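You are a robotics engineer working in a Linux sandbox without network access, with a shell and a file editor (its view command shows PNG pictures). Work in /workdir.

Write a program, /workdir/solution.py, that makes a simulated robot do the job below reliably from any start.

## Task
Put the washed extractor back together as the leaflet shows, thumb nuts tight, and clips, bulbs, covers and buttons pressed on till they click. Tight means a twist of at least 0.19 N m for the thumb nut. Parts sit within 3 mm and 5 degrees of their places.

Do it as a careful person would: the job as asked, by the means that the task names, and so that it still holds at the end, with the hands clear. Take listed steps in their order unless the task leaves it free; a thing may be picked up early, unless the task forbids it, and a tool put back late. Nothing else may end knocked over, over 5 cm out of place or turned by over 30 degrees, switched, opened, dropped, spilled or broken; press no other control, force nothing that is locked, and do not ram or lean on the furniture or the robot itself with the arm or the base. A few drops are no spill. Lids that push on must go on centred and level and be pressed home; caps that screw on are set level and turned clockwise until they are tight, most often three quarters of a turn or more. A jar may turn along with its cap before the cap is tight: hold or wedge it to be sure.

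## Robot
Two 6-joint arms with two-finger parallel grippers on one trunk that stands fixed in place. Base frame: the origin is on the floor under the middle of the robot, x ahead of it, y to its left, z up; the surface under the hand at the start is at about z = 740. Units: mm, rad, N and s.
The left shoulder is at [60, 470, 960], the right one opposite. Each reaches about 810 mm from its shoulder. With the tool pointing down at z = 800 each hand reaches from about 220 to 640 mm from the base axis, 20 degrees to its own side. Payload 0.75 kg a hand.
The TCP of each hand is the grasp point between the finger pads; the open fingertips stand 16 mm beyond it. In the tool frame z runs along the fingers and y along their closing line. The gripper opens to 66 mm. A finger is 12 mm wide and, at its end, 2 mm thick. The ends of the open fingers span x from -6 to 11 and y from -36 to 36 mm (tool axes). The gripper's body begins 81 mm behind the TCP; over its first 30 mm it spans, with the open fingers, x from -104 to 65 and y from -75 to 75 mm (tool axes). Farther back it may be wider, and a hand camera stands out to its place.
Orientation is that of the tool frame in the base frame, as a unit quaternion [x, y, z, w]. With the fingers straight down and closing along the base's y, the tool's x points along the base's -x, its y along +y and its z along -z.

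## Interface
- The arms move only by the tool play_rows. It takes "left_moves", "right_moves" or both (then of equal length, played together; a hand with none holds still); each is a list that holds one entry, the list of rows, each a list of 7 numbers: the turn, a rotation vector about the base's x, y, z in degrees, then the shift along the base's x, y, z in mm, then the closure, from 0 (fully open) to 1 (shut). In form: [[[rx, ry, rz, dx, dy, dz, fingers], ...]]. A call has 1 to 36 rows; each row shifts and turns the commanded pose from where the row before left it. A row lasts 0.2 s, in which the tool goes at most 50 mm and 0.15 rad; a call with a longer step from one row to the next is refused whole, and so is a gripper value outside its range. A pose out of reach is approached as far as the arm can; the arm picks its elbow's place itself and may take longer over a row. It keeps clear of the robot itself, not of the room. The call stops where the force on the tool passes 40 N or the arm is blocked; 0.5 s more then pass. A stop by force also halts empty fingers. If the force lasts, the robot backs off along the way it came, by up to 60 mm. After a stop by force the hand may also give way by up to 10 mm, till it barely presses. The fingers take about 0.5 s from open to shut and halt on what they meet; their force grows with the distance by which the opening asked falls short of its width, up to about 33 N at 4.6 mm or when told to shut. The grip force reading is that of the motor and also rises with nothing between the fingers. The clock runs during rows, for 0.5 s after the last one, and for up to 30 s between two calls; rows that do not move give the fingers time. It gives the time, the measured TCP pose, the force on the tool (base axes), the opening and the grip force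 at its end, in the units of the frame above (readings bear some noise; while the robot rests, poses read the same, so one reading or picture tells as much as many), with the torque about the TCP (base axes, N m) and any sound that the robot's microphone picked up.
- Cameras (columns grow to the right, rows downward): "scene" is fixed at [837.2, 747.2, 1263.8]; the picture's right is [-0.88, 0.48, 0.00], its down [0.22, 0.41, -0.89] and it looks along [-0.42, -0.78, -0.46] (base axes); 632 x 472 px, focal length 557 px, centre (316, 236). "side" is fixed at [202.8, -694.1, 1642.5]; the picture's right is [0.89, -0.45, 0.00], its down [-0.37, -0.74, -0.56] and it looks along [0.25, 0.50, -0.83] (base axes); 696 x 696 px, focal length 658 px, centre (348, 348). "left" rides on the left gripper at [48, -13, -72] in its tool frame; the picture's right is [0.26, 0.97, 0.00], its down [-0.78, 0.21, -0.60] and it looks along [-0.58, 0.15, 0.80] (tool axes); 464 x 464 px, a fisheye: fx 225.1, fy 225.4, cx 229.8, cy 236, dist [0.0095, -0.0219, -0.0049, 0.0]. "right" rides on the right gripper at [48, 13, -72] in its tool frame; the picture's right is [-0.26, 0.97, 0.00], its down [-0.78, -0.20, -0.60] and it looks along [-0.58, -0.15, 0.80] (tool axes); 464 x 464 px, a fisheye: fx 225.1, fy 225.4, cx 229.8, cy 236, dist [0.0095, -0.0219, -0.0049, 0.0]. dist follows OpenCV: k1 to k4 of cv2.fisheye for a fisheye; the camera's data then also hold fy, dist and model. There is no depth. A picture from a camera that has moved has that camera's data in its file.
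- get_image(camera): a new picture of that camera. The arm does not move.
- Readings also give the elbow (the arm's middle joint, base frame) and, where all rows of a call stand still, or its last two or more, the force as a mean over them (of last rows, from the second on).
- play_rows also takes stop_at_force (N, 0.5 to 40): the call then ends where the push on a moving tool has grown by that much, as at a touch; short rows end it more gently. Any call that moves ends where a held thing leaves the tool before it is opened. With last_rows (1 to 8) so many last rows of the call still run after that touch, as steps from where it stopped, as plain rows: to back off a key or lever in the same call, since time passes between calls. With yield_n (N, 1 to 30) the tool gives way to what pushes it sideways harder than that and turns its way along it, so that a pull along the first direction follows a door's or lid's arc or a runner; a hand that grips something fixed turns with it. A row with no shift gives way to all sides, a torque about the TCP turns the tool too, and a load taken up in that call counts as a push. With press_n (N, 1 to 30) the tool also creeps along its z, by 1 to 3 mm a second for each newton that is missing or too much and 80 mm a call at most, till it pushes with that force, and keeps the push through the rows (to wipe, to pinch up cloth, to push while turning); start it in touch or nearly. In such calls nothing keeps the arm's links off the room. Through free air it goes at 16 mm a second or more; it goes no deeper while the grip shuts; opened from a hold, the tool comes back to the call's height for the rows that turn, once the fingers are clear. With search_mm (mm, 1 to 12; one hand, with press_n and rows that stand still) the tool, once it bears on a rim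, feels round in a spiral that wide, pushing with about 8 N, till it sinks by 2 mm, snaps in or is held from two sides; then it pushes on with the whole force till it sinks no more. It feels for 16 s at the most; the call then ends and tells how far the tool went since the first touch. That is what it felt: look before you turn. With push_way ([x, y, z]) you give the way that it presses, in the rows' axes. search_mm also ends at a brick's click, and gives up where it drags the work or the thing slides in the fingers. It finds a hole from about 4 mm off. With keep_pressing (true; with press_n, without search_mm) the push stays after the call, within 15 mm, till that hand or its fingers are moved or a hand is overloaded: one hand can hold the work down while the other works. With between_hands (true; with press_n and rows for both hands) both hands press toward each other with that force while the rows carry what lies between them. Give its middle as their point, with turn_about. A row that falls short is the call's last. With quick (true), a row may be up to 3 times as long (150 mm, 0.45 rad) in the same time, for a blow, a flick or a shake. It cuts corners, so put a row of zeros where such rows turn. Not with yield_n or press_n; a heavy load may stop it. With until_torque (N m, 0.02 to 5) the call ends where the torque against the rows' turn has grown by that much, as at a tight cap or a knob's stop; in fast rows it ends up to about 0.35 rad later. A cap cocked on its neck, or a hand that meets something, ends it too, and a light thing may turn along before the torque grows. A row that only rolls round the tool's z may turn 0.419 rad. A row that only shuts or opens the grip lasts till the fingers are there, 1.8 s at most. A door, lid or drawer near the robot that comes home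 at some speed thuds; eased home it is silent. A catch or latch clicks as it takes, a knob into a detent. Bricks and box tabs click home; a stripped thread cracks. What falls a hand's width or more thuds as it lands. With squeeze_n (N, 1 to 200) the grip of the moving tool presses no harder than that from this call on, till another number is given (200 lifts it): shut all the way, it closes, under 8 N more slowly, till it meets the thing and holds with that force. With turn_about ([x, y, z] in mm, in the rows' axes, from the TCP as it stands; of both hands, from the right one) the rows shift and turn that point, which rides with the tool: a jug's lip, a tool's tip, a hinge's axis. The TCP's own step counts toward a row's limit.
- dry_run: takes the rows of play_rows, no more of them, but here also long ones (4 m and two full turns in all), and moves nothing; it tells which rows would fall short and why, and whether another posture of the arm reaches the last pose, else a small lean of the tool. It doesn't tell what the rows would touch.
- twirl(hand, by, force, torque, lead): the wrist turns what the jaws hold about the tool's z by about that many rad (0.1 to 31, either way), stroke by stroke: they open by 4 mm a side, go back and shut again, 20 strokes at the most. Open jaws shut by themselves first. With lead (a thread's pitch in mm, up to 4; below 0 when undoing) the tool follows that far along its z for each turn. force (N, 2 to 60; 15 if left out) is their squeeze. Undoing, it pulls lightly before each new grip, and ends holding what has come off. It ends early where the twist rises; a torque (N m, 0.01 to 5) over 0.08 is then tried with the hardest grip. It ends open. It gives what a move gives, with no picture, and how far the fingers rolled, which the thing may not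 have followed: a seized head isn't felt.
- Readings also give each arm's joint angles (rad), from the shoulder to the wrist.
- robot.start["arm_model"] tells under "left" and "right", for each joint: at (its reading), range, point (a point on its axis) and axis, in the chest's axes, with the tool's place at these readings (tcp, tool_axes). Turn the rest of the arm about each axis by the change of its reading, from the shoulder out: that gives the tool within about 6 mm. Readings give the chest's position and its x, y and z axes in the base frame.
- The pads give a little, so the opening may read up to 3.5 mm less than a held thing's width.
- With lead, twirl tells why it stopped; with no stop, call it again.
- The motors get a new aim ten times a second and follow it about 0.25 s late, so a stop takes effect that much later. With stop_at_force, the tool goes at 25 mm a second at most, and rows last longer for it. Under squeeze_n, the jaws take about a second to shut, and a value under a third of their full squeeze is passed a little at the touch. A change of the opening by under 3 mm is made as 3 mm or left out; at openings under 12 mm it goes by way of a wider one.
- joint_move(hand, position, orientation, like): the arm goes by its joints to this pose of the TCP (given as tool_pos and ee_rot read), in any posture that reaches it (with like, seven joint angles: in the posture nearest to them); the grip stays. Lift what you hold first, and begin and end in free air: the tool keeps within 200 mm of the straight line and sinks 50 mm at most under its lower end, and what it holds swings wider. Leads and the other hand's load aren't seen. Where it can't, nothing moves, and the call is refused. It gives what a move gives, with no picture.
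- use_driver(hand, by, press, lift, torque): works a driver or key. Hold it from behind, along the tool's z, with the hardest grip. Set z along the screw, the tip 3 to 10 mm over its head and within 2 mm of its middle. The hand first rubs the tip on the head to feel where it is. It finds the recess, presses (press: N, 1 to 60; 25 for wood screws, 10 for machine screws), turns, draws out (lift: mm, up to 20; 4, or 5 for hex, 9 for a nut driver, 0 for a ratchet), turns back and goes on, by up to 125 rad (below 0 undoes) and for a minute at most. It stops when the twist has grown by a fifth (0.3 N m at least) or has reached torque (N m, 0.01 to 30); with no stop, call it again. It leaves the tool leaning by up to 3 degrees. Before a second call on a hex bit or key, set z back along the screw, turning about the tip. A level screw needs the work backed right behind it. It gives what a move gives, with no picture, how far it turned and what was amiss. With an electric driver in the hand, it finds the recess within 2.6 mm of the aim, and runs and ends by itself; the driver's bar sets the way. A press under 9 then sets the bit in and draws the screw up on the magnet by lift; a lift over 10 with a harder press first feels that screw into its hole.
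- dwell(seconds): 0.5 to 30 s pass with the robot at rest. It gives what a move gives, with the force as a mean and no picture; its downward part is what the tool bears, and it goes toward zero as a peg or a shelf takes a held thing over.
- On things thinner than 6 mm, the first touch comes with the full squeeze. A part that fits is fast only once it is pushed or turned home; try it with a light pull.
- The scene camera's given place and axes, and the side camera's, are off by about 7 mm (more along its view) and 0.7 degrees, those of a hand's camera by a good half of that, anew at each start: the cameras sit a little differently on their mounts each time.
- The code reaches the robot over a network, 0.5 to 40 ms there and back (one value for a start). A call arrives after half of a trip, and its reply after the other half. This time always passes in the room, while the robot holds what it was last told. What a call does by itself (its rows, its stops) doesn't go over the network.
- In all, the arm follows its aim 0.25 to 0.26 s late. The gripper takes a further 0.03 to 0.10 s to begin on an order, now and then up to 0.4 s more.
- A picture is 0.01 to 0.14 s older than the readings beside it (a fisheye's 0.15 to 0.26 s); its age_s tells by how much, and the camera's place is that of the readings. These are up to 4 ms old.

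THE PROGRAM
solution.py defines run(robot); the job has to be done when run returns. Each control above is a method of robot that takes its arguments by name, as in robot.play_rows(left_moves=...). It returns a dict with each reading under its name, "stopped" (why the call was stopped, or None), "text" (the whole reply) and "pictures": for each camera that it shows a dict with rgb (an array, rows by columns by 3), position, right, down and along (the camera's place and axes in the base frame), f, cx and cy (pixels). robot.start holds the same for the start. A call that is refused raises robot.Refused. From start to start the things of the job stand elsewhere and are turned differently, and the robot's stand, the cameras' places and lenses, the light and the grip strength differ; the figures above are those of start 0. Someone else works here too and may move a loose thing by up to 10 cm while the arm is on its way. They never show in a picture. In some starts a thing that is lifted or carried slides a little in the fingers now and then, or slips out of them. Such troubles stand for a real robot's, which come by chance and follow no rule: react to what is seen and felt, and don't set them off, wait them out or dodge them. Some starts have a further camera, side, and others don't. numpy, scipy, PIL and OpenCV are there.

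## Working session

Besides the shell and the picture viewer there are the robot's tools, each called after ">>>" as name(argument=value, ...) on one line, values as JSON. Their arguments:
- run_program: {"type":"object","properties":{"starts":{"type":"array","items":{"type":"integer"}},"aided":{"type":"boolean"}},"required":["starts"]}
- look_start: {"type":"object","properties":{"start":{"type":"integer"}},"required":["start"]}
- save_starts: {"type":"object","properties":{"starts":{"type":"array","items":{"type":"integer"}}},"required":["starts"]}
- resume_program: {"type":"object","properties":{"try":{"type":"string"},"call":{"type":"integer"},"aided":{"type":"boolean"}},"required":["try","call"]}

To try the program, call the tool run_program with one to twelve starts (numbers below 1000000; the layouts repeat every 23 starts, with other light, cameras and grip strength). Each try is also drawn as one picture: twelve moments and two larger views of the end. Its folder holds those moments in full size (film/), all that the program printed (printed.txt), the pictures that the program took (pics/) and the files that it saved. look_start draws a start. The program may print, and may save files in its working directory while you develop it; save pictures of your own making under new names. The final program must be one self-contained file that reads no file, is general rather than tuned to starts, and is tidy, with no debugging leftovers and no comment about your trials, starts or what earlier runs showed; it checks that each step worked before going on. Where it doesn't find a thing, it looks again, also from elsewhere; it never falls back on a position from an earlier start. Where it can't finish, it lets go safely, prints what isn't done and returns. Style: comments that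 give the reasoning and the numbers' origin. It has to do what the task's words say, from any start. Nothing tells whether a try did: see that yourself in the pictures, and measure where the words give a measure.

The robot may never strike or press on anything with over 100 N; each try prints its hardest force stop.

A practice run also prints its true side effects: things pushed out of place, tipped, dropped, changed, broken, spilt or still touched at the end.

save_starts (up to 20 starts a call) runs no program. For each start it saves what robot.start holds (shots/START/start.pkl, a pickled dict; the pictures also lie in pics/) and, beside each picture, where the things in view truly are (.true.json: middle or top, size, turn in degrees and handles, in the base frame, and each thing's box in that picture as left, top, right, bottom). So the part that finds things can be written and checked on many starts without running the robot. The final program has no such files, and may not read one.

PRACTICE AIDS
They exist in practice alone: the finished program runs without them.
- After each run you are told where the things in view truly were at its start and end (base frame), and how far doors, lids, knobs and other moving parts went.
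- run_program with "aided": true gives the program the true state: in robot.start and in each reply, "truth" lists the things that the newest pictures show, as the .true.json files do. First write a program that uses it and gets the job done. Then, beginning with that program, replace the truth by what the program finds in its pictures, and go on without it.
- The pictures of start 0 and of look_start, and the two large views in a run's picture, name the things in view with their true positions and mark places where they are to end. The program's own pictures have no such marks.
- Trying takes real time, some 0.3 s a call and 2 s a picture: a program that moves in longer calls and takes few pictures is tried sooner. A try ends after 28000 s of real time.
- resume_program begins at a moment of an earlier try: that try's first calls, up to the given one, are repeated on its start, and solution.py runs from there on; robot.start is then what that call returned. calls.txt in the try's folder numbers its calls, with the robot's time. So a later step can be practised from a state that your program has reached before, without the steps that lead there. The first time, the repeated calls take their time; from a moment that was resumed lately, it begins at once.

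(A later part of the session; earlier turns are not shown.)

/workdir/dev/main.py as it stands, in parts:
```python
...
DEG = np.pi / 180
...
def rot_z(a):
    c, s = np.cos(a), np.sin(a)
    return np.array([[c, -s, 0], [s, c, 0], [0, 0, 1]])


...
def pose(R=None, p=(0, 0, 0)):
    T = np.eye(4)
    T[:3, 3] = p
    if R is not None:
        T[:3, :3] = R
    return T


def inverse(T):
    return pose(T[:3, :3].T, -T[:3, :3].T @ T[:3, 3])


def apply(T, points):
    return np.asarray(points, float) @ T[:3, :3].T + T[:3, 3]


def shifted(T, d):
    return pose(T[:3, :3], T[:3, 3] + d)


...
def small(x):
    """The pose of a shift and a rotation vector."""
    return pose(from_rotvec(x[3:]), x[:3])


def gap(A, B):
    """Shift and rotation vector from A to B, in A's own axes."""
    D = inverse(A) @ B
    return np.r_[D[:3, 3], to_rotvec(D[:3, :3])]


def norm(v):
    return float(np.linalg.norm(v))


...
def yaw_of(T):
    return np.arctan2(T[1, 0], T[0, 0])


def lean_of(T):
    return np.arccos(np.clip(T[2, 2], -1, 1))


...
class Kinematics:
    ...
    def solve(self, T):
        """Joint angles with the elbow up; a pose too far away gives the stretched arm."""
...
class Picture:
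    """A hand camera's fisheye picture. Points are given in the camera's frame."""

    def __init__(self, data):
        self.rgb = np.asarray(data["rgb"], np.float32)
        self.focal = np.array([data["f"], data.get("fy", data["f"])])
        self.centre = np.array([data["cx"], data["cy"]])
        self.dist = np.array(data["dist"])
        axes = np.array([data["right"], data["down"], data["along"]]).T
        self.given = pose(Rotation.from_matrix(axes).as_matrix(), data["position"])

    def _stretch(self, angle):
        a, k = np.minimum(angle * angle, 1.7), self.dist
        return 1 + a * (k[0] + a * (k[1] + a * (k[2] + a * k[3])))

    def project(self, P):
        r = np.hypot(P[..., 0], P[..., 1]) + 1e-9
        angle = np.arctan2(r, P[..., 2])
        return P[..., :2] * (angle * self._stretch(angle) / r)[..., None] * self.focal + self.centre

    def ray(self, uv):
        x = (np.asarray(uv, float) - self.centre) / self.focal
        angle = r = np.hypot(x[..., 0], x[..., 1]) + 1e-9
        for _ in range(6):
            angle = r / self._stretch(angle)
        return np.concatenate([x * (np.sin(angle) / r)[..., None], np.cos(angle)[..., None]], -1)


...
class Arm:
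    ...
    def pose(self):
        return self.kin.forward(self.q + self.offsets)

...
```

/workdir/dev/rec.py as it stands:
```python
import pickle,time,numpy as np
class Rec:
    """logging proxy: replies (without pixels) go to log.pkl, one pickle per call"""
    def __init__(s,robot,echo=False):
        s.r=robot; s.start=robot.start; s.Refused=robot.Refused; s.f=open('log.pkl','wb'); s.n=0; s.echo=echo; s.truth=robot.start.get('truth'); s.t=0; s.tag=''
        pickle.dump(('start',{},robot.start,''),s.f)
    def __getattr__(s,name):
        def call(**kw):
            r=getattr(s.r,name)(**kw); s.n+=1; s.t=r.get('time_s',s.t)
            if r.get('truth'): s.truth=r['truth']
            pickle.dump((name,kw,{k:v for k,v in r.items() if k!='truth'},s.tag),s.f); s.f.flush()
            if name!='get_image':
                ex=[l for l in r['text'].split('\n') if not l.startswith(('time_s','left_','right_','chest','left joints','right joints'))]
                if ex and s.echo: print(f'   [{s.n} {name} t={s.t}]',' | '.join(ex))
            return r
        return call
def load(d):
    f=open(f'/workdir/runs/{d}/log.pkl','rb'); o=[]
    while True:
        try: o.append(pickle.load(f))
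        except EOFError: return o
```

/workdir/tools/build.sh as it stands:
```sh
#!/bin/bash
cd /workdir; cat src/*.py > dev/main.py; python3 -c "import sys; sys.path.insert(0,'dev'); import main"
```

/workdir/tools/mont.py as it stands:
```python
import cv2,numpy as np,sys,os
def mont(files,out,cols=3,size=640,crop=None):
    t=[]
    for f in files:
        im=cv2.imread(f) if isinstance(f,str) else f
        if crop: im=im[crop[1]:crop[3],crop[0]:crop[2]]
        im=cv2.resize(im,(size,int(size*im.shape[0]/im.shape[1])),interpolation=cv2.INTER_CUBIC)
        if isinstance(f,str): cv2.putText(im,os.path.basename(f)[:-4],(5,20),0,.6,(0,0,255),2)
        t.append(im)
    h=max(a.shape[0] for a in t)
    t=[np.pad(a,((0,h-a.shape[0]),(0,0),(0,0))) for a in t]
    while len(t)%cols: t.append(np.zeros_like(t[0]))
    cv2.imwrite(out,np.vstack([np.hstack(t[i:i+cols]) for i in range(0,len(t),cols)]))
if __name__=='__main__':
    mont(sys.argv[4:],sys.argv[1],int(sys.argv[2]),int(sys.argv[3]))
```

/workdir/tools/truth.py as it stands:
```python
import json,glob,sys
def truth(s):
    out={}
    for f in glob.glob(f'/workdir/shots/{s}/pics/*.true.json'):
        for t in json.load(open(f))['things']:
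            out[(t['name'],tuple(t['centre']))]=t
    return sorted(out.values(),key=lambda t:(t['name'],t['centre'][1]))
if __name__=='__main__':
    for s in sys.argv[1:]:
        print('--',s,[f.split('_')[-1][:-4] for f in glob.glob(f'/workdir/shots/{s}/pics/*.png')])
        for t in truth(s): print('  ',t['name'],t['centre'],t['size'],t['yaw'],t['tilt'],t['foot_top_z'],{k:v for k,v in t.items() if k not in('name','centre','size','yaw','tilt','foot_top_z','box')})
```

```bash
cd /workdir; cat > /tmp/a.py <<'E'
import sys; sys.path.insert(0,'/workdir/dev')
from rec import load
for r in ('005_start10','005_start3'):
    L=load(r)
    print(r,[(i,t,kw.get('camera')) for i,(n,kw,rep,t) in enumerate(L) if n=='get_image' and t.startswith('part')])
E
python3 /tmp/a.py; ls runs/005_start10/pics | grep png | tr '\n' ' '
```

```text
005_start10 [(101, 'part:fan guard', 'right'), (103, 'part:fan guard', 'right'), (105, 'part:fan guard', 'right'), (109, 'part:charcoal filter', 'right'), (111, 'part:charcoal filter', 'right'), (113, 'part:charcoal filter', 'right'), (117, 'part:grease filter', 'right'), (119, 'part:grease filter', 'right'), (121, 'part:grease filter', 'right'), (125, 'part:thumb nut', 'right'), (127, 'part:thumb nut', 'right'), (129, 'part:thumb nut', 'right'), (133, 'part:filter clip', 'right'), (135, 'part:filter clip', 'right'), (137, 'part:filter clip', 'right'), (141, 'part:plug-in bulb', 'right'), (143, 'part:plug-in bulb', 'right'), (145, 'part:plug-in bulb', 'right'), (246, 'part:fan impeller', 'left'), (248, 'part:fan impeller', 'left'), (250, 'part:fan impeller', 'left'), (254, 'part:charcoal filter', 'left'), (256, 'part:charcoal filter', 'left'), (258, 'part:charcoal filter', 'left'), (262, 'part:grease cup', 'left'), (264, 'part:grease cup', 'left'),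 (266, 'part:grease cup', 'left'), (270, 'part:thumb nut', 'left'), (272, 'part:thumb nut', 'left'), (274, 'part:thumb nut', 'left'), (278, 'part:filter clip', 'left'), (280, 'part:filter clip', 'left'), (282, 'part:filter clip', 'left'), (286, 'part:plug-in bulb', 'left'), (288, 'part:plug-in bulb', 'left'), (290, 'part:plug-in bulb', 'left'), (294, 'part:lamp cover', 'left'), (296, 'part:lamp cover', 'left'), (298, 'part:lamp cover', 'left')]
005_start3 [(101, 'part:fan guard', 'right'), (103, 'part:fan guard', 'right'), (105, 'part:fan guard', 'right'), (109, 'part:charcoal filter', 'right'), (111, 'part:charcoal filter', 'right'), (113, 'part:charcoal filter', 'right'), (117, 'part:grease filter', 'right'), (119, 'part:grease filter', 'right'), (121, 'part:grease filter', 'right'), (125, 'part:thumb nut', 'right'), (127, 'part:thumb nut', 'right'), (129, 'part:thumb nut', 'right'), (133, 'part:filter clip', 'right'), (135, 'part:filter clip', 'right'), (137, 'part:filter clip', 'right'), (141, 'part:plug-in bulb', 'right'), (143, 'part:plug-in bulb', 'right'), (145, 'part:plug-in bulb', 'right'), (246, 'part:fan impeller', 'left'), (248, 'part:fan impeller', 'left'), (250, 'part:fan impeller', 'left'), (254, 'part:charcoal filter', 'left'), (256, 'part:charcoal filter', 'left'), (258, 'part:charcoal filter', 'left'), (262, 'part:grease filter', 'left'), (264, 'part:grease filter', 'left'), (266, 'part:grease filter', 'left'), (270, 'part:grease cup', 'left'), (272, 'part:grease cup', 'left'), (274, 'part:grease cup', 'left'), (278, 'part:thumb nut', 'left'), (280, 'part:thumb nut', 'left'), (282, 'part:thumb nut', 'left'), (286, 'part:filter clip', 'left'), (288, 'part:filter clip', 'left'), (290, 'part:filter clip', 'left'), (294, 'part:lamp cover', 'left'), (296, 'part:lamp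 cover', 'left'), (298, 'part:lamp cover', 'left')]
000_left.png 000_right.png 000_scene.png 000_side.png 005_right.png 008_right.png 010_right.png 013_right.png 015_right.png 017_right.png 020_right.png 022_right.png 026_right.png 028_right.png 030_right.png 033_right.png 035_right.png 037_right.png 039_right.png 042_right.png 044_right.png 046_right.png 049_side.png 050_scene.png 052_side.png 053_scene.png 055_side.png 056_scene.png 058_side.png 059_scene.png 061_side.png 062_scene.png 118_right.png 120_right.png 123_right.png 127_right.png 129_right.png 132_right.png 136_right.png 138_right.png 141_right.png 145_right.png 147_right.png 150_right.png 154_right.png 156_right.png 158_right.png 163_right.png 165_right.png 167_right.png 172_left.png 174_left.png 176_left.png 179_left.png 181_left.png 183_left.png 185_left.png 188_left.png 191_left.png 193_left.png 195_left.png 197_left.png 199_left.png 202_left.png 204_left.png 206_left.png 208_left.png 210_left.png 212_side.png 213_scene.png 215_side.png 216_scene.png 218_side.png 219_scene.png 221_side.png 222_scene.png 224_side.png 225_scene.png 275_left.png 278_left.png 280_left.png 284_left.png 286_left.png 289_left.png 293_left.png 295_left.png 297_left.png 302_left.png 304_left.png 306_left.png 310_left.png 312_left.png 315_left.png 319_left.png 321_left.png 323_left.png 328_left.png 330_left.png 332_left.png 
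```

View /workdir/start0/pics/000_side.png

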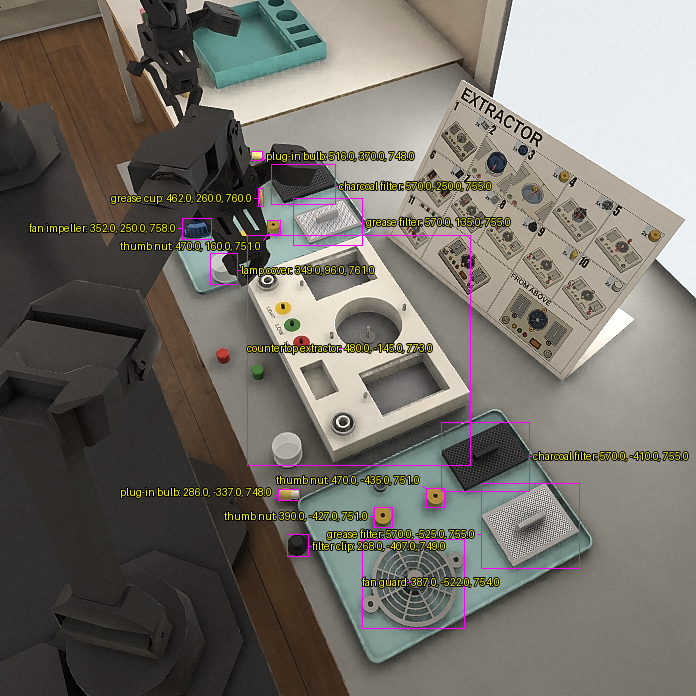

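```bash
cd /workdir/runs/005_start10/pics; python3 /workdir/tools/mont.py /workdir/v/m1.png 4 464 118_right.png 120_right.png 123_right.png 127_right.png 136_right.png 138_right.png 145_right.png 147_right.png 154_right.png 156_right.png 163_right.png 165_right.png;  python3 /workdir/tools/mont.py /workdir/v/m2.png 4 464 275_left.png 278_left.png 280_left.png 293_left.png 295_left.png 297_left.png 319_left.png 321_left.png 323_left.png 328_left.png 330_left.png 332_left.png
```

```text
(no output)
```

View /workdir/v/m1.png

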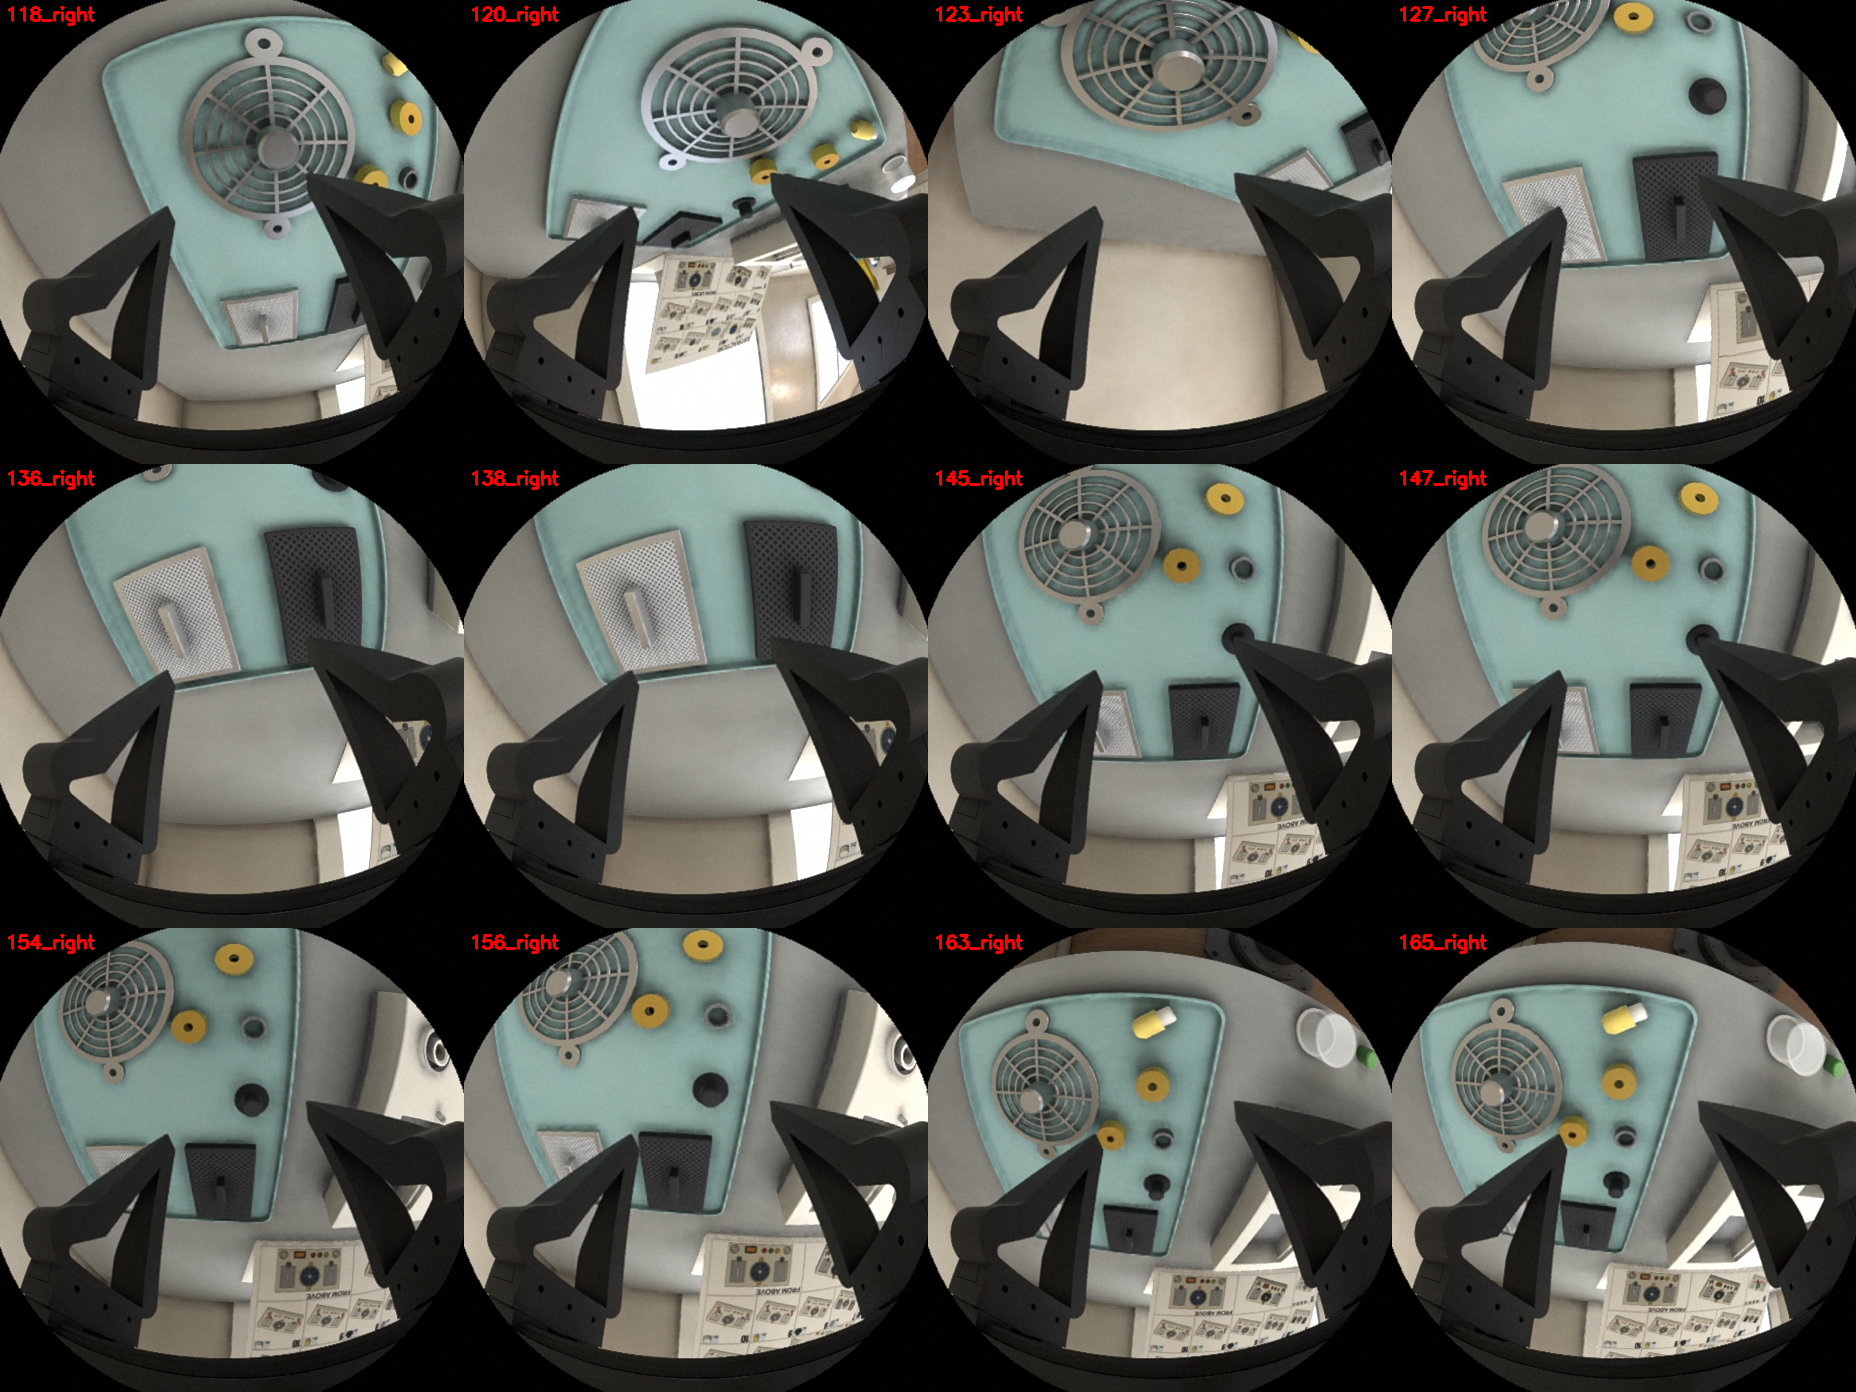

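View /workdir/v/m2.png

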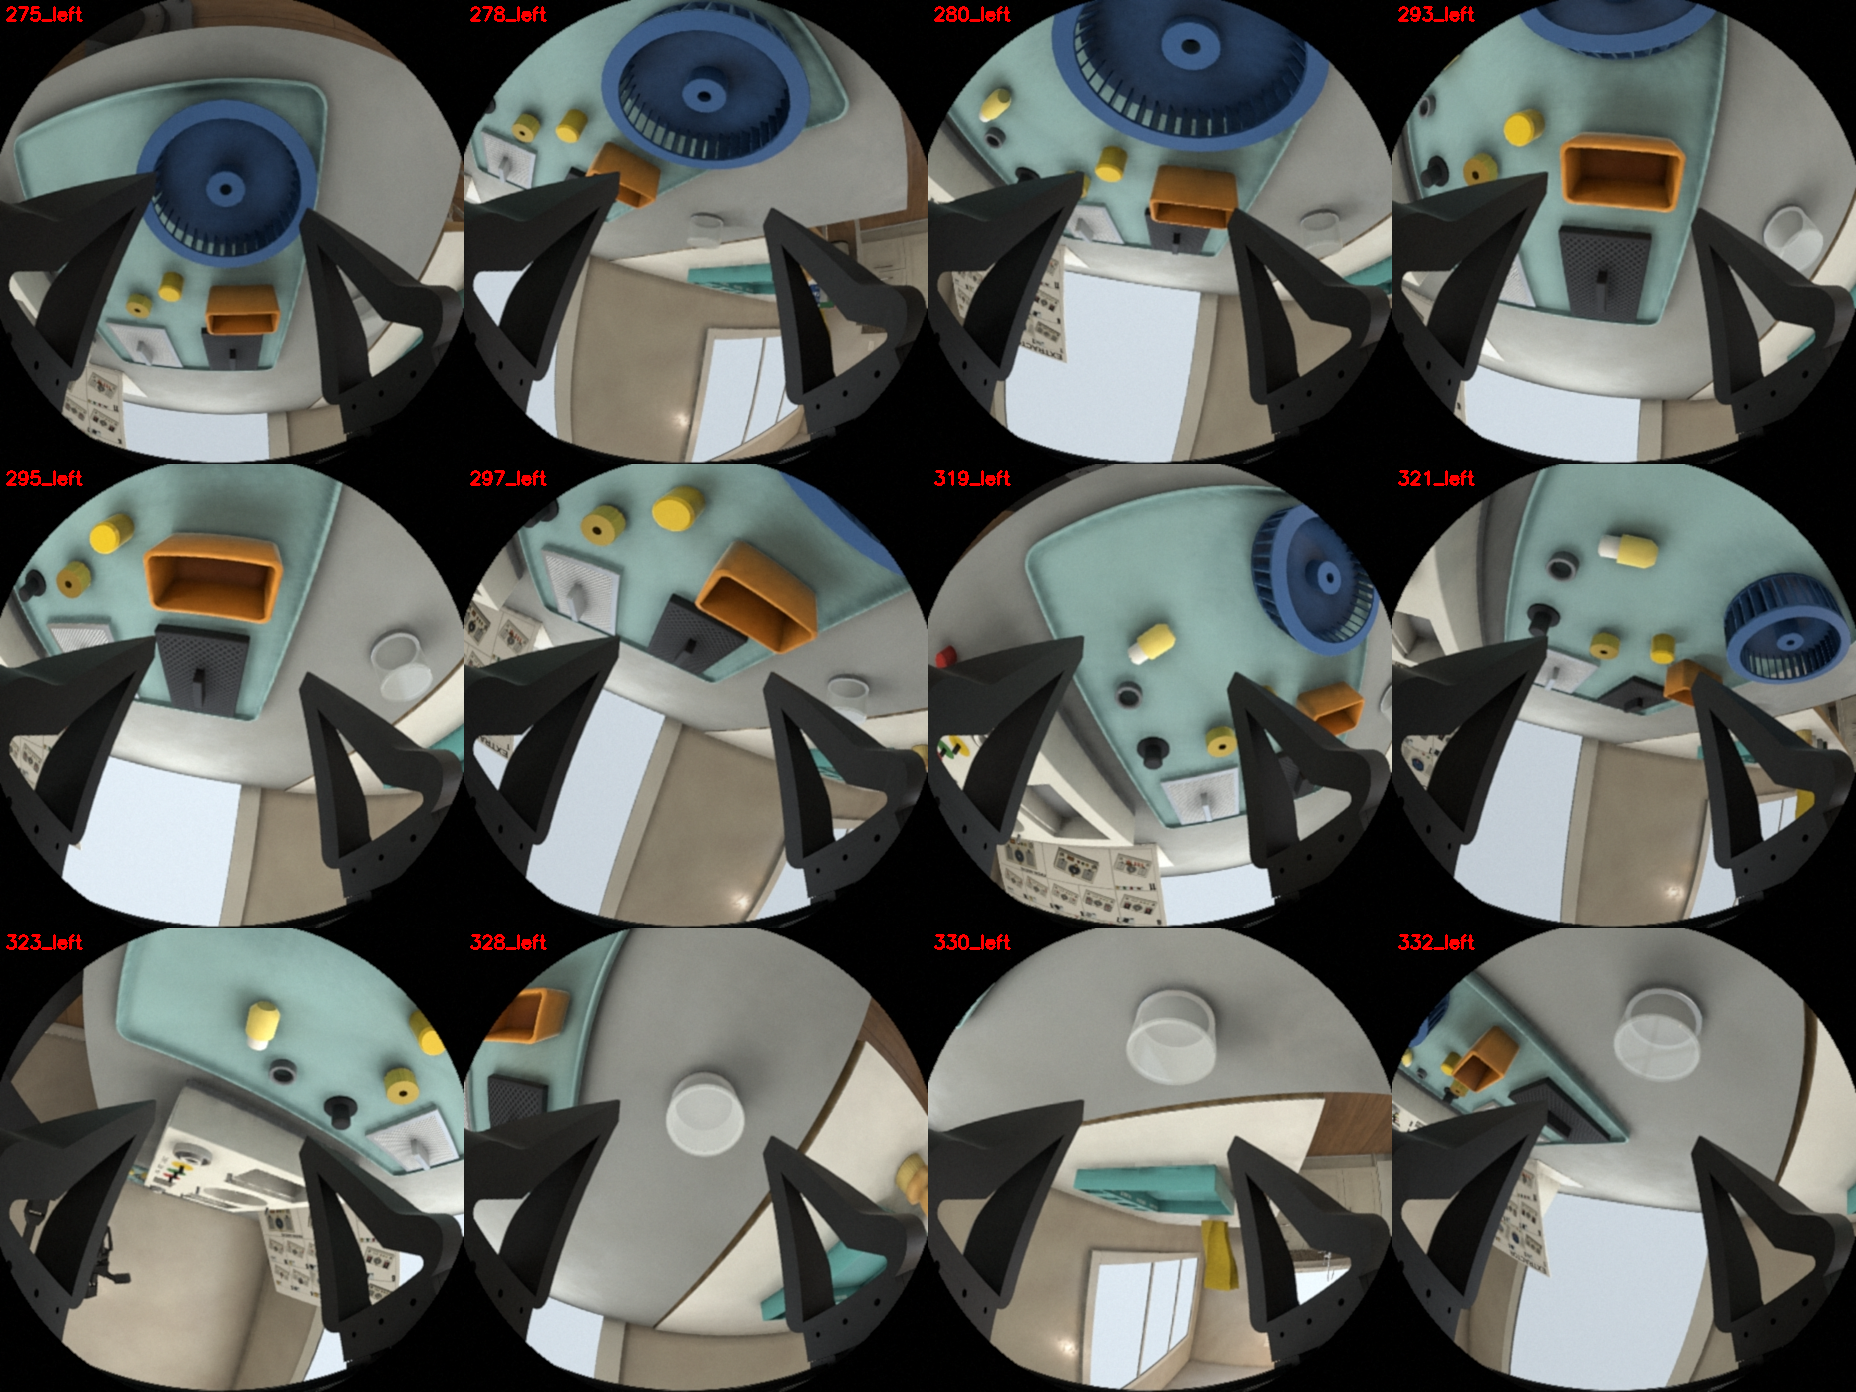

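```bash
cd /workdir; cat > /tmp/a.py <<'E'
import sys; sys.path.insert(0,'/workdir/dev'); sys.path.insert(0,'/workdir/tools')
from rec import load
import cv2,numpy as np
from mont import mont
L=load('005_start10'); ims=[]; w=None
for n,kw,rep,t in L:
    if 'right_width' in rep: w=rep['right_width']
    if n=='get_image' and t.startswith('finger') and kw['camera']=='right':
        im=rep['pictures']['right']['rgb']; print(w,end=' ')
        im=(255*(im/255.)**.5).astype(np.uint8)[...,::-1].copy(); ims.append(im)
mont([ims[i] for i in (0,3,6,8)],'v/m1.png',2,800)
E
python3 /tmp/a.py
```

```text
66.1 55.1 44.1 33.1 24.9 20.0 11.9 6.1 0.0 65.5 
```

View /workdir/v/m1.png

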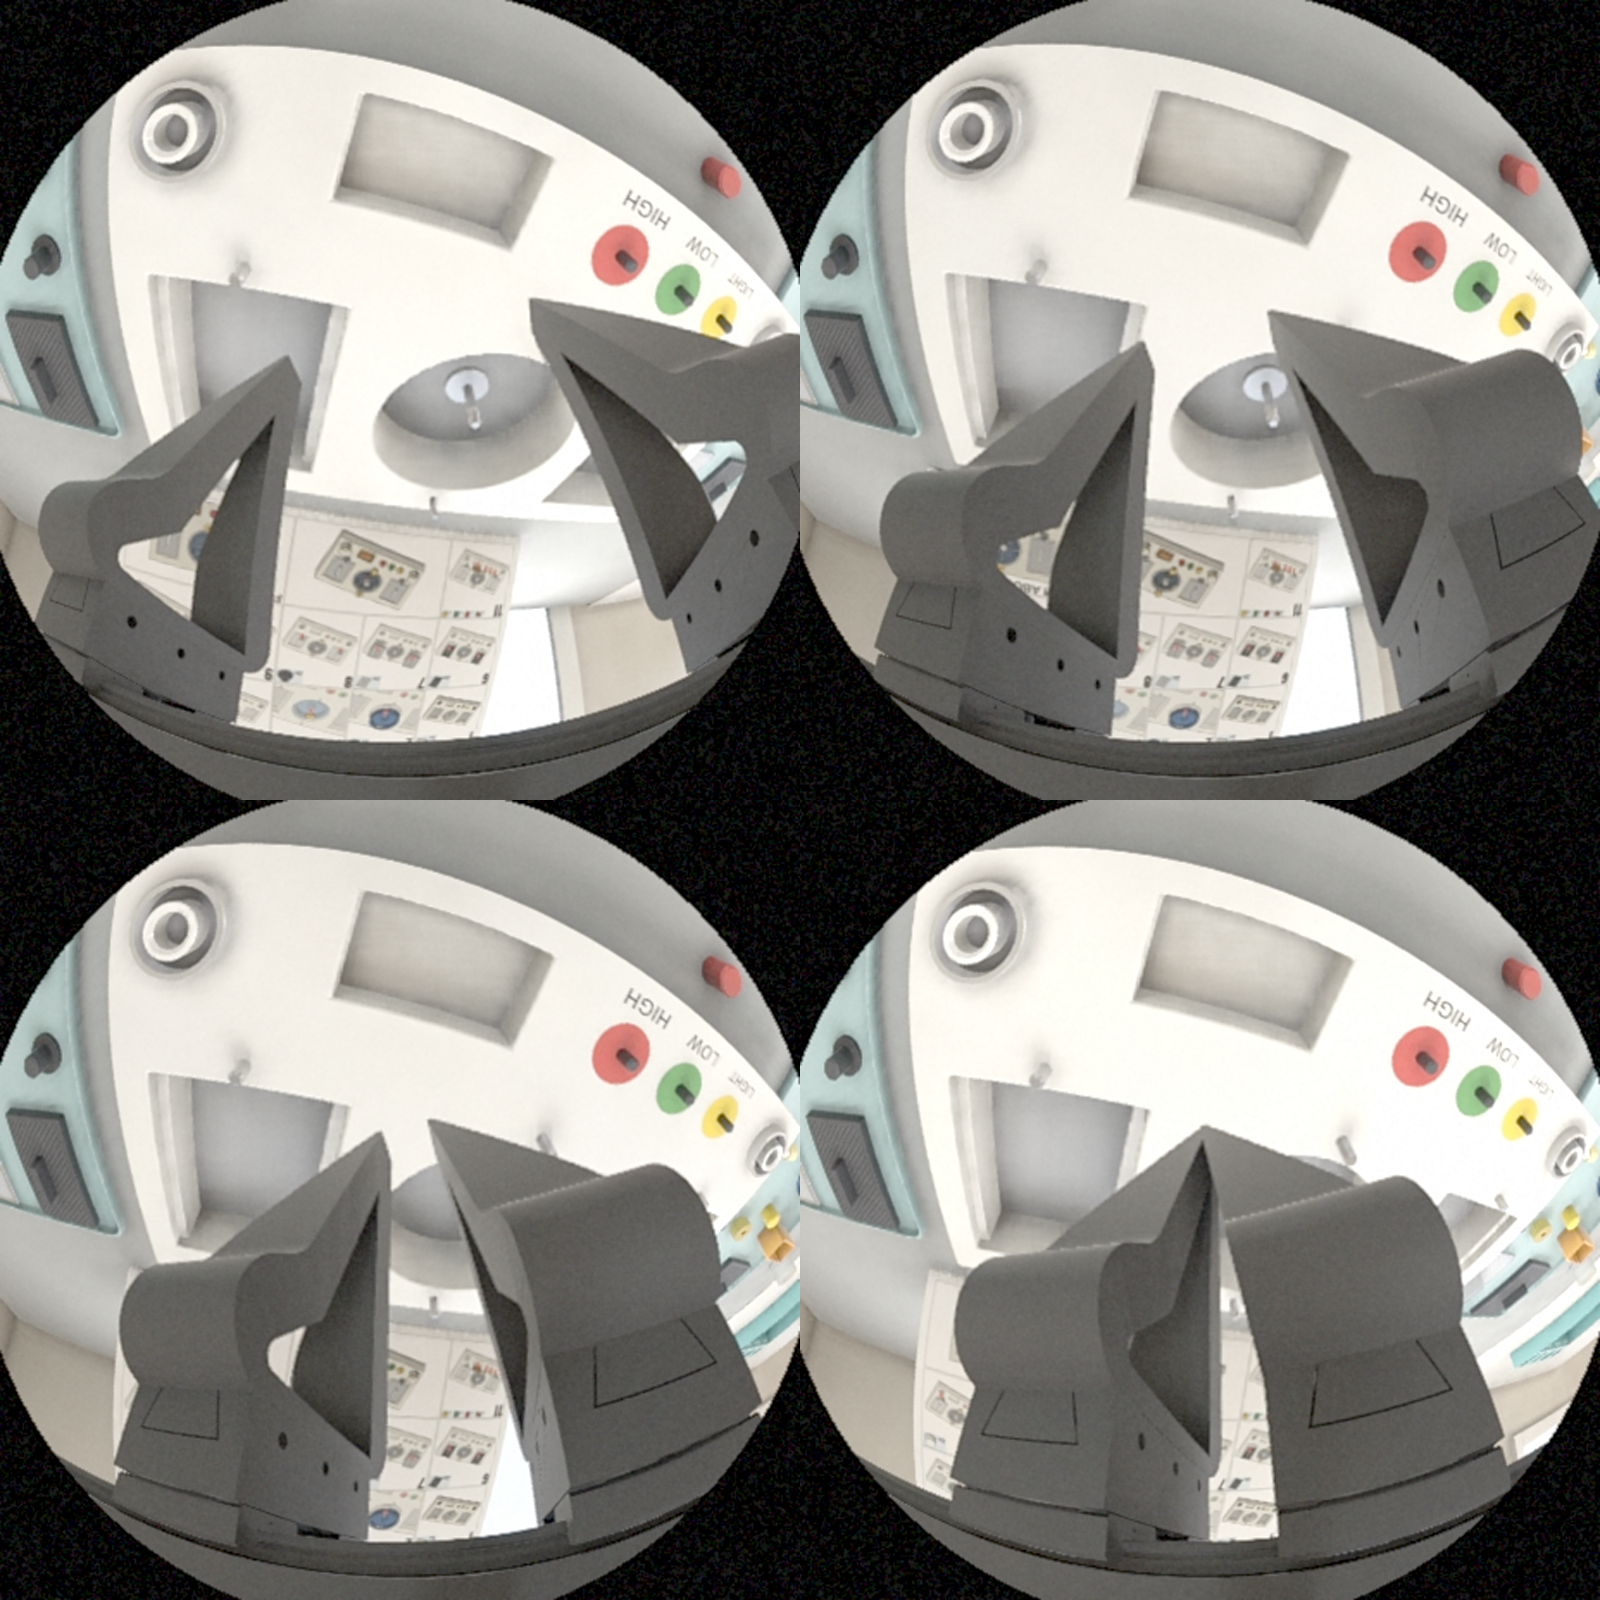

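```bash
cd /workdir; cat > src/20_picture.py <<'E'
# ----------------------------------------------------------------------------------------------
# Shapes. A solid is an upright cylinder or box; an edge sample is a point and a tangent, with the
# top face on the tangent's left.
# ----------------------------------------------------------------------------------------------

def line(a, b, step=4.0):
    a, b = np.array(a, float), np.array(b, float)
    count = max(2, int(norm(b - a) / step))
    share = (np.arange(count)[:, None] + 1) / (count + 1)
    return np.hstack([a + share * (b - a), np.tile((b - a) / norm(b - a), (count, 1))])


def circle(x, y, z, r, step=3.0):
    a = np.linspace(0, 2 * np.pi, max(16, int(2 * np.pi * r / step)), endpoint=False)
    return np.stack([x + r * np.cos(a), y + r * np.sin(a), z + 0 * a, -np.sin(a), np.cos(a), 0 * a], 1)


def rectangle(x, y, z, half_x, half_y, step=4.0):
    corners = [(x + i * half_x, y + j * half_y, z) for i, j in ((-1, -1), (1, -1), (1, 1), (-1, 1))]
    return np.vstack([line(corners[i - 1], corners[i], step) for i in range(4)])


def hole(edges):
    return edges * [1, 1, 1, -1, -1, -1]


class Cylinder:
    def __init__(self, radius, low, high, x=0.0, y=0.0):
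        self.radius, self.low, self.high, self.middle = radius, low, high, np.array([x, y])

    def rim(self, z):
        return circle(*self.middle, z, self.radius, max(2.0, self.radius / 10))

    def uprights(self, eye):
        """Where the side's outline stands as seen from the eye."""
        d = eye[:2] - self.middle
        half = np.arccos(min(self.radius / (norm(d) + 1e-9), 1))
        return [self.middle + self.radius * rot_z(np.arctan2(d[1], d[0]) + s * half)[:2, 0] for s in (-1, 1)]

    def beside(self, P):
        return np.hypot(*(P[:, :2] - self.middle).T) - self.radius

    def crossing(self, P, D):
        """The stretch of each ray P + t D that lies within the outline."""
        p, d = P[:, :2] - self.middle, D[:, :2]
        a, b = (d * d).sum(1) + 1e-12, (p * d).sum(1)
        root = np.sqrt(np.maximum(b * b - a * ((p * p).sum(1) - self.radius ** 2), 0))
        return (-b - root) / a, (-b + root) / a


class Box:
    def __init__(self, half_x, half_y, low, high, x=0.0, y=0.0):
        self.half, self.low, self.high, self.middle = np.array([half_x, half_y]), low, high, np.array([x, y])

    def rim(self, z):
        return rectangle(*self.middle, z, *self.half)

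    def uprights(self, eye):
        return [self.middle + self.half * (i, j) for i in (-1, 1) for j in (-1, 1)]

    def beside(self, P):
        d = np.abs(P[:, :2] - self.middle) - self.half
        return np.hypot(*np.maximum(d, 0).T) + np.minimum(d.max(1), 0)

    def crossing(self, P, D):
        ends = (np.array([-self.half, self.half])[:, None] + self.middle - P[:, :2]) / (D[:, :2] + 1e-9)
        return ends.min(0).max(1), ends.max(0).min(1)


def distance(solids, P):
    """From each point to the nearest solid; below zero inside one."""
    out = np.full(len(P), np.inf)
    for solid in solids:
        a, b = solid.beside(P), np.maximum(solid.low - P[:, 2], P[:, 2] - solid.high)
        out = np.minimum(out, np.hypot(np.maximum(a, 0), np.maximum(b, 0)) + np.minimum(np.maximum(a, b), 0))
    return out


def hidden(solids, P, eye):
    """Which points have more than a millimetre of solid between them and the eye."""
    D = eye - P
    length, out = np.linalg.norm(D, axis=1), np.zeros(len(P), bool)
    for solid in solids:
        enter, leave = solid.crossing(P, D)
        ends = (np.array([[solid.low], [solid.high]]) - P[:, 2]) / (D[:, 2] + 1e-9)
        inside = np.minimum(np.minimum(leave, ends.max(0)), 1) - np.maximum(np.maximum(enter, ends.min(0)), 0)
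        out |= inside * length > 1
    return out


# ----------------------------------------------------------------------------------------------
# Pictures and edge fitting
# ----------------------------------------------------------------------------------------------

class Picture:
    """A hand camera's fisheye picture. Points are given in the camera's frame."""

    def __init__(self, data):
        self.rgb = np.asarray(data["rgb"], np.float32)
        self.pale = self.rgb.min(2)  # high for white alone
        self.focal = np.array([data["f"], data.get("fy", data["f"])])
        self.centre = np.array([data["cx"], data["cy"]])
        self.dist = np.array(data["dist"])
        axes = np.array([data["right"], data["down"], data["along"]]).T
        self.pose = self.given = pose(Rotation.from_matrix(axes).as_matrix(), data["position"])
        self.free = np.zeros(self.pale.shape, np.uint8)  # the lens's disc, later less the fingers
        cv2.circle(self.free, tuple(int(c) for c in self.centre), 233, 1, -1)
        self.free[[0, 1, -2, -1]] = self.free[:, [0, 1, -2, -1]] = 0

    def _stretch(self, angle):
        a, k = np.minimum(angle * angle, 1.7), self.dist
        return 1 + a * (k[0] + a * (k[1] + a * (k[2] + a * k[3])))

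    def project(self, P):
        r = np.hypot(P[..., 0], P[..., 1]) + 1e-9
        angle = np.arctan2(r, P[..., 2])
        return P[..., :2] * (angle * self._stretch(angle) / r)[..., None] * self.focal + self.centre

    def ray(self, uv):
        x = (np.asarray(uv, float) - self.centre) / self.focal
        angle = r = np.hypot(x[..., 0], x[..., 1]) + 1e-9
        for _ in range(6):
            angle = r / self._stretch(angle)
        return np.concatenate([x * (np.sin(angle) / r)[..., None], np.cos(angle)[..., None]], -1)

    @staticmethod
    def sample(image, uv):
        """The image's values at a list or a grid of pixels."""
        if uv.ndim == 2:
            return Picture.sample(image, uv[None])[0] if len(uv) else image[0, :0]
        return cv2.remap(image, uv.astype(np.float32), None, cv2.INTER_LINEAR)

    def pixels(self, points):
        """The pixels of points in the base frame."""
        return self.project(apply(inverse(self.pose), points))

    def sees(self, points):
        return self.sample(self.free, self.pixels(points)) > 0

    def offsets(self, T, edges, reach, image):
        """For each edge sample of a thing at T (base frame): how far along its normal the picture
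        has an edge (px), how steep that is, and how the offset changes with a small motion of the
        thing in its own axes. In a one-channel image only a rise toward the face counts."""
        M = inverse(self.pose) @ T
        P = apply(M, edges[:, :3])
        uv = self.project(P)
        slopes = np.stack([self.project(P + 0.01 * axis) - uv for axis in M[:3, :3].T], 1) * 100
        along = (slopes * edges[:, 3:, None]).sum(1)
        along /= np.linalg.norm(along, axis=1, keepdims=True) + 1e-9
        normal = along[:, ::-1] * [1, -1]
        steps = np.arange(-reach - 1, reach + 1.01, 0.5)
        grid = uv[:, None] + steps[:, None] * normal[:, None]
        profile = sum(self.sample(image, grid + k * along[:, None]) for k in (-0.8, 0, 0.8)) / 3
        rise, at = (profile[:, 3:] - profile[:, :-3]) / 1.5, (steps[3:] + steps[:-3]) / 2
        if rise.ndim == 3:
            rise = np.linalg.norm(rise, axis=2)
        peak = (rise[:, 1:-1] >= rise[:, :-2]) & (rise[:, 1:-1] > rise[:, 2:])
        merit = peak * np.maximum(rise[:, 1:-1], 0) * np.exp(-(at[1:-1] / reach) ** 2)
        best, row = merit.argmax(1) + 1, np.arange(len(uv))
        a, b, c = rise[row, best - 1], rise[row, best], rise[row, best + 1]
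        offset = at[best] + np.clip(0.25 * (a - c) / np.minimum(a - 2 * b + c, -1e-6), -0.5, 0.5)
        shift = (slopes * normal[:, None]).sum(2)
        return offset, b * (merit.max(1) > 0), np.hstack([shift, np.cross(edges[:, :3], shift)])


class Fit:
    """A thing's pose refined on the edges of pictures. `edges(picture, T)` lists those in view;
    the prior is a pose with its spread along and about its own axes."""

    def __init__(self, pictures, T, edges, prior, spread, reaches, signed=False, steep=12.0):
        stiffness = np.diag(1 / np.asarray(spread, float) ** 2)
        self.pose, self.support, self.count, self.information = T, 0.0, 0, stiffness
        for reach in reaches:
            seen = [(p, edges(p, self.pose)) for p in pictures]
            seen = [p.offsets(self.pose, e, reach, p.pale if signed else p.rgb) for p, e in seen if len(e)]
            if not seen:
                return
            offset, slope, J = (np.concatenate(x) for x in zip(*seen))
            if signed:
                offset = offset + WHITE_BLEED
            trust, pull, x = np.clip((slope - 2.5) / steep, 0, 1), gap(self.pose, prior), np.zeros(6)
            for share in (1, 0.5, 0.3, 0.2):  # outliers lose their say step by step
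                weight = trust / (1 + ((offset - J @ x) / max(reach * share, 0.6)) ** 2) ** 2
                self.information = J.T @ (J * weight[:, None]) + stiffness
                x = np.linalg.solve(self.information, J.T @ (weight * offset) + stiffness @ pull)
            self.pose = self.pose @ small(x)
            agree = np.minimum(2 * trust, 1) * (np.abs(offset - J @ x) < 0.9)
            self.support, self.count = float(agree.mean()), len(offset)


WHITE_BLEED = 0.28  # px by which white spreads over a darker neighbour


E
cat > src/30_body.py <<'E'
# ----------------------------------------------------------------------------------------------
# The extractor's body, measured in the hand cameras' pictures. Its frame: x along the long side,
# y toward the back (away from the buttons), z = 0 in the top face.
# ----------------------------------------------------------------------------------------------

TABLE = 740.0
BODY_HEIGHT = 52.3
BODY_HALF = (179.5, 112.7)
FAN = (0.0, 32.3)
WELLS = [(-120.0, 32.3), (120.0, 32.3)]
POCKET = (62.1, -82.8)
STUDS = [(0.0, -32.7), (0.0, 97.3)]
PEGS = [(-120.0, -32.7), (120.0, -32.7)]
SOCKETS = [(-148.0, -81.0), (148.0, -81.0)]
DISCS = {"red": (-11.8, -79.9), "green": (-49.8, -79.9), "yellow": (-87.9, -79.9)}
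OPENINGS = ([Cylinder(54.4, -40, 0, *FAN), Box(31.85, 18.9, -20, 0, *POCKET)] + [Box(42, 57.15, -30, 0, *w) for w in WELLS]
            + [Cylinder(13.4, 0, 0, *d) for d in DISCS.values()])
TOP_EDGES = np.vstack([rectangle(0, 0, 0, *BODY_HALF, 5)] + [hole(o.rim(0)) for o in OPENINGS])


def level_grid(low, high, z, step):
    """Points on a level plane; rows go along y, columns along x."""
    x, y = np.meshgrid(np.arange(low[0], high[0], step), np.arange(low[1], high[1], step))
    return np.stack([x, y, np.full(x.shape, z)], -1)


def body_guesses(picture):
    """Rough poses of the body: where the picture, laid on the top face's plane, is white on the
    face and darker in its openings and round it."""
    step, z = 5.0, TABLE + BODY_HEIGHT
    grid = level_grid((0, -650), (950, 650), z, step)
    uv = picture.pixels(grid)
    pale, free = picture.sample(picture.pale, uv), picture.sample(picture.free, uv)
    white = np.percentile(pale[free > 0], 95)
    evidence = (np.clip((pale / white - 0.8) / 0.12, -1, 1) * free).astype(np.float32)
    window = level_grid((-240, -240), (241, 241), 0, step)
    found = []
    for yaw in np.arange(0, 360, 5) * DEG:
        P = window.reshape(-1, 3) @ rot_z(yaw)
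        outside = Box(*BODY_HALF, 0, 0).beside(P)
        face = (outside < 0) & (distance(OPENINGS, P) > 0)
        template = np.where(face, 1, -1.0 * (outside < 20)).astype(np.float32).reshape(window.shape[:2])
        _, score, _, (column, row) = cv2.minMaxLoc(cv2.filter2D(evidence, -1, template, borderType=cv2.BORDER_CONSTANT))
        found.append((score, pose(rot_z(yaw), grid[row, column])))
    return [T for _, T in sorted(found, key=lambda f: -f[0])[:4]]


def fit_body(picture, guess, spread, reaches, things=(), prior=None):
    """Fit the top face's edges, leaving out those behind the given (solids, pose) pairs."""
    def edges(picture, T):
        P = apply(T, TOP_EDGES[:, :3])
        shown = picture.sees(P)
        for solids, at in things:
            back = inverse(at)
            shown &= ~hidden(solids, apply(back, P), apply(back, picture.pose[:3, 3]))
        return TOP_EDGES[shown]

    return Fit([picture], guess, edges, guess if prior is None else prior, spread, reaches, signed=True)


def search_body(picture, guesses, things=()):
    """The best fit from guesses that may be a few centimetres and degrees off."""
    best = None
    for guess in guesses:
        for shift in ((0, 0, 0), (0, 0, 15), (0, 0, -15), (12, 12, 0), (-12, 12, 0), (12, -12, 0), (-12, -12, 0)):
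            fit = fit_body(picture, shifted(guess, shift), [30] * 3 + [0.1] * 3, (14, 10, 7, 5, 3, 2, 2), things)
            if best is None or fit.support * fit.count > best.support * best.count:
                best = fit
            if best.support > 0.8 and best.count > 150:
                return best
    return best


E
tools/build.sh; cat > /tmp/a.py <<'E'
import os; os.environ['OPENBLAS_NUM_THREADS']='1'
import sys,pickle,time; sys.path.insert(0,'/workdir/dev'); sys.path.insert(0,'/workdir/tools')
from main import *
from truth import truth
def dark(p):
    g=cv2.GaussianBlur(p.rgb.max(2),(0,0),1.5); m=(g<62).astype(np.uint8)
    m=cv2.morphologyEx(m,cv2.MORPH_OPEN,np.ones((3,3)))
    n,l,st,_=cv2.connectedComponentsWithStats(m); big=np.isin(l,[i for i in range(1,n) if st[i,4]>3000])
    p.free&=1-cv2.dilate(big.astype(np.uint8),np.ones((7,7)))
for s in range(23):
    st=pickle.load(open(f'shots/{s}/start.pkl','rb')); b=[t for t in truth(s) if 'extractor' in t['name']][0]; o=f"{s} {b['centre']} {b['yaw']}"
    for h in('left','right'):
        p=Picture(st['pictures'][h]); dark(p); t=time.time(); f=search_body(p,body_guesses(p))
        o+=f" | {(f.pose[:3,3]-[*b['centre'][:2],792]).round().astype(int)} y{yaw_of(f.pose)/DEG:.0f} l{lean_of(f.pose)/DEG:.1f} s{f.support:.2f} n{f.count} {time.time()-t:.1f}s"
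    print(o)
E
python3 /tmp/a.py
```

```text
0 [480.0, -145.0, 773.0] -91.0 | [ -7   3 -19] y-94 l3.6 s1.00 n287 0.4s | [ -3 -22  -3] y-93 l2.7 s0.95 n532 0.4s
1 [459.0, 13.0, 773.0] -92.0 | [ 1 -7 14] y-89 l2.2 s0.96 n314 0.4s | [-1 -1 -1] y-92 l1.0 s1.00 n436 0.4s
2 [518.0, -52.0, 773.0] -91.0 | [ 7 -4  2] y-88 l3.1 s1.00 n370 0.4s | [12  7  1] y-89 l1.6 s0.99 n385 0.4s
3 [465.0, -79.0, 773.0] -90.0 | [-13  -9   8] y-89 l3.3 s0.97 n311 0.4s | [ -1 -14 -11] y-91 l2.1 s0.94 n568 0.4s
4 [462.0, 10.0, 773.0] -90.0 | [ 14  12 -13] y-87 l2.1 s1.00 n488 0.4s | [-4 -3 -1] y-95 l2.8 s0.99 n532 0.4s
5 [462.0, -90.0, 773.0] -90.0 | [ 4  5 -5] y-89 l1.2 s1.00 n288 0.4s | [  4  -4 -10] y-88 l1.9 s0.92 n560 0.4s
6 [462.0, 10.0, 773.0] -90.0 | [ 17  34 -41] y-89 l6.3 s0.99 n548 0.4s | [-1 -8 -8] y-88 l2.5 s1.00 n508 0.4s
7 [505.0, -196.0, 773.0] -90.0 | [207 533  54] y177 l7.4 s0.16 n605 0.6s | [ 5  1 -3] y-92 l1.1 s0.96 n565 0.4s
8 [455.0, -64.0, 773.0] 6.0 | [27 16 -4] y12 l0.7 s1.00 n359 0.4s | [13 -6  5] y6 l3.2 s0.99 n585 0.4s
9 [533.0, -148.0, 773.0] -89.0 | [148 507  68] y178 l7.3 s0.18 n606 0.7s | [-10 -26   0] y-92 l2.7 s0.96 n542 0.4s
10 [519.0, -36.0, 773.0] -90.0 | [ -2 -15  13] y-92 l2.3 s1.00 n281 0.5s | [-1 -2 -6] y-91 l0.8 s0.95 n460 0.4s
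11 [472.0, 66.0, 773.0] -87.0 | [-17  -2 -12] y-91 l2.6 s0.99 n352 0.4s | [-2 -8  2] y-89 l0.2 s0.94 n421 0.4s
12 [516.0, 6.0, 773.0] -93.0 | [  9 -10   0] y-92 l2.0 s0.99 n378 0.4s | [-29 -15 -23] y-97 l6.4 s0.96 n446 0.4s
13 [512.0, 60.0, 773.0] -90.0 | [ 0 -7  3] y-93 l1.2 s1.00 n466 0.4s | [ -1 -19 -16] y-93 l3.5 s1.00 n429 0.4s
14 [470.0, -97.0, 773.0] -89.0 | [-12  -9  -1] y-92 l1.7 s0.90 n387 0.4s | [-11  -8  -9] y-87 l2.7 s1.00 n558 0.4s
15 [462.0, -40.0, 773.0] -90.0 | [  0  11 -13] y-91 l3.2 s0.95 n433 0.4s | [  0 -11   1] y-93 l0.6 s1.00 n496 0.4s
16 [512.0, 10.0, 773.0] -90.0 | [ 76 530   1] y-177 l2.0 s0.18 n448 0.6s | [4 6 2] y-90 l2.2 s0.97 n382 0.4s
17 [535.0, -148.0, 773.0] -87.0 | [-110  545  -17] y90 l10.5 s0.24 n399 0.6s | [9 7 9] y-82 l2.9 s0.96 n536 0.4s
18 [471.0, -96.0, 773.0] -93.0 | [  3  15 -20] y-94 l3.9 s0.93 n449 0.4s | [  6 -23   4] y-93 l3.7 s0.97 n500 0.4s
19 [469.0, -150.0, 773.0] -92.0 | [1 3 5] y-95 l3.7 s1.00 n366 0.4s | [ -4 -13 -11] y-91 l3.3 s1.00 n531 0.4s
20 [544.0, -50.0, 773.0] -91.0 | [14  1  1] y-91 l2.8 s1.00 n297 0.4s | [-23   3  -3] y-92 l4.2 s0.98 n446 0.4s
21 [476.0, -101.0, 773.0] -92.0 | [288 202  -2] y-176 l1.3 s0.20 n643 0.7s | [ 3  6 -1] y-87 l1.0 s0.97 n545 0.4s
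22 [545.0, -142.0, 773.0] -88.0 | [288 277 -54] y-180 l11.8 s0.26 n664 0.7s | [ 8  6 -9] y-86 l0.4 s0.93 n552 0.4s
```

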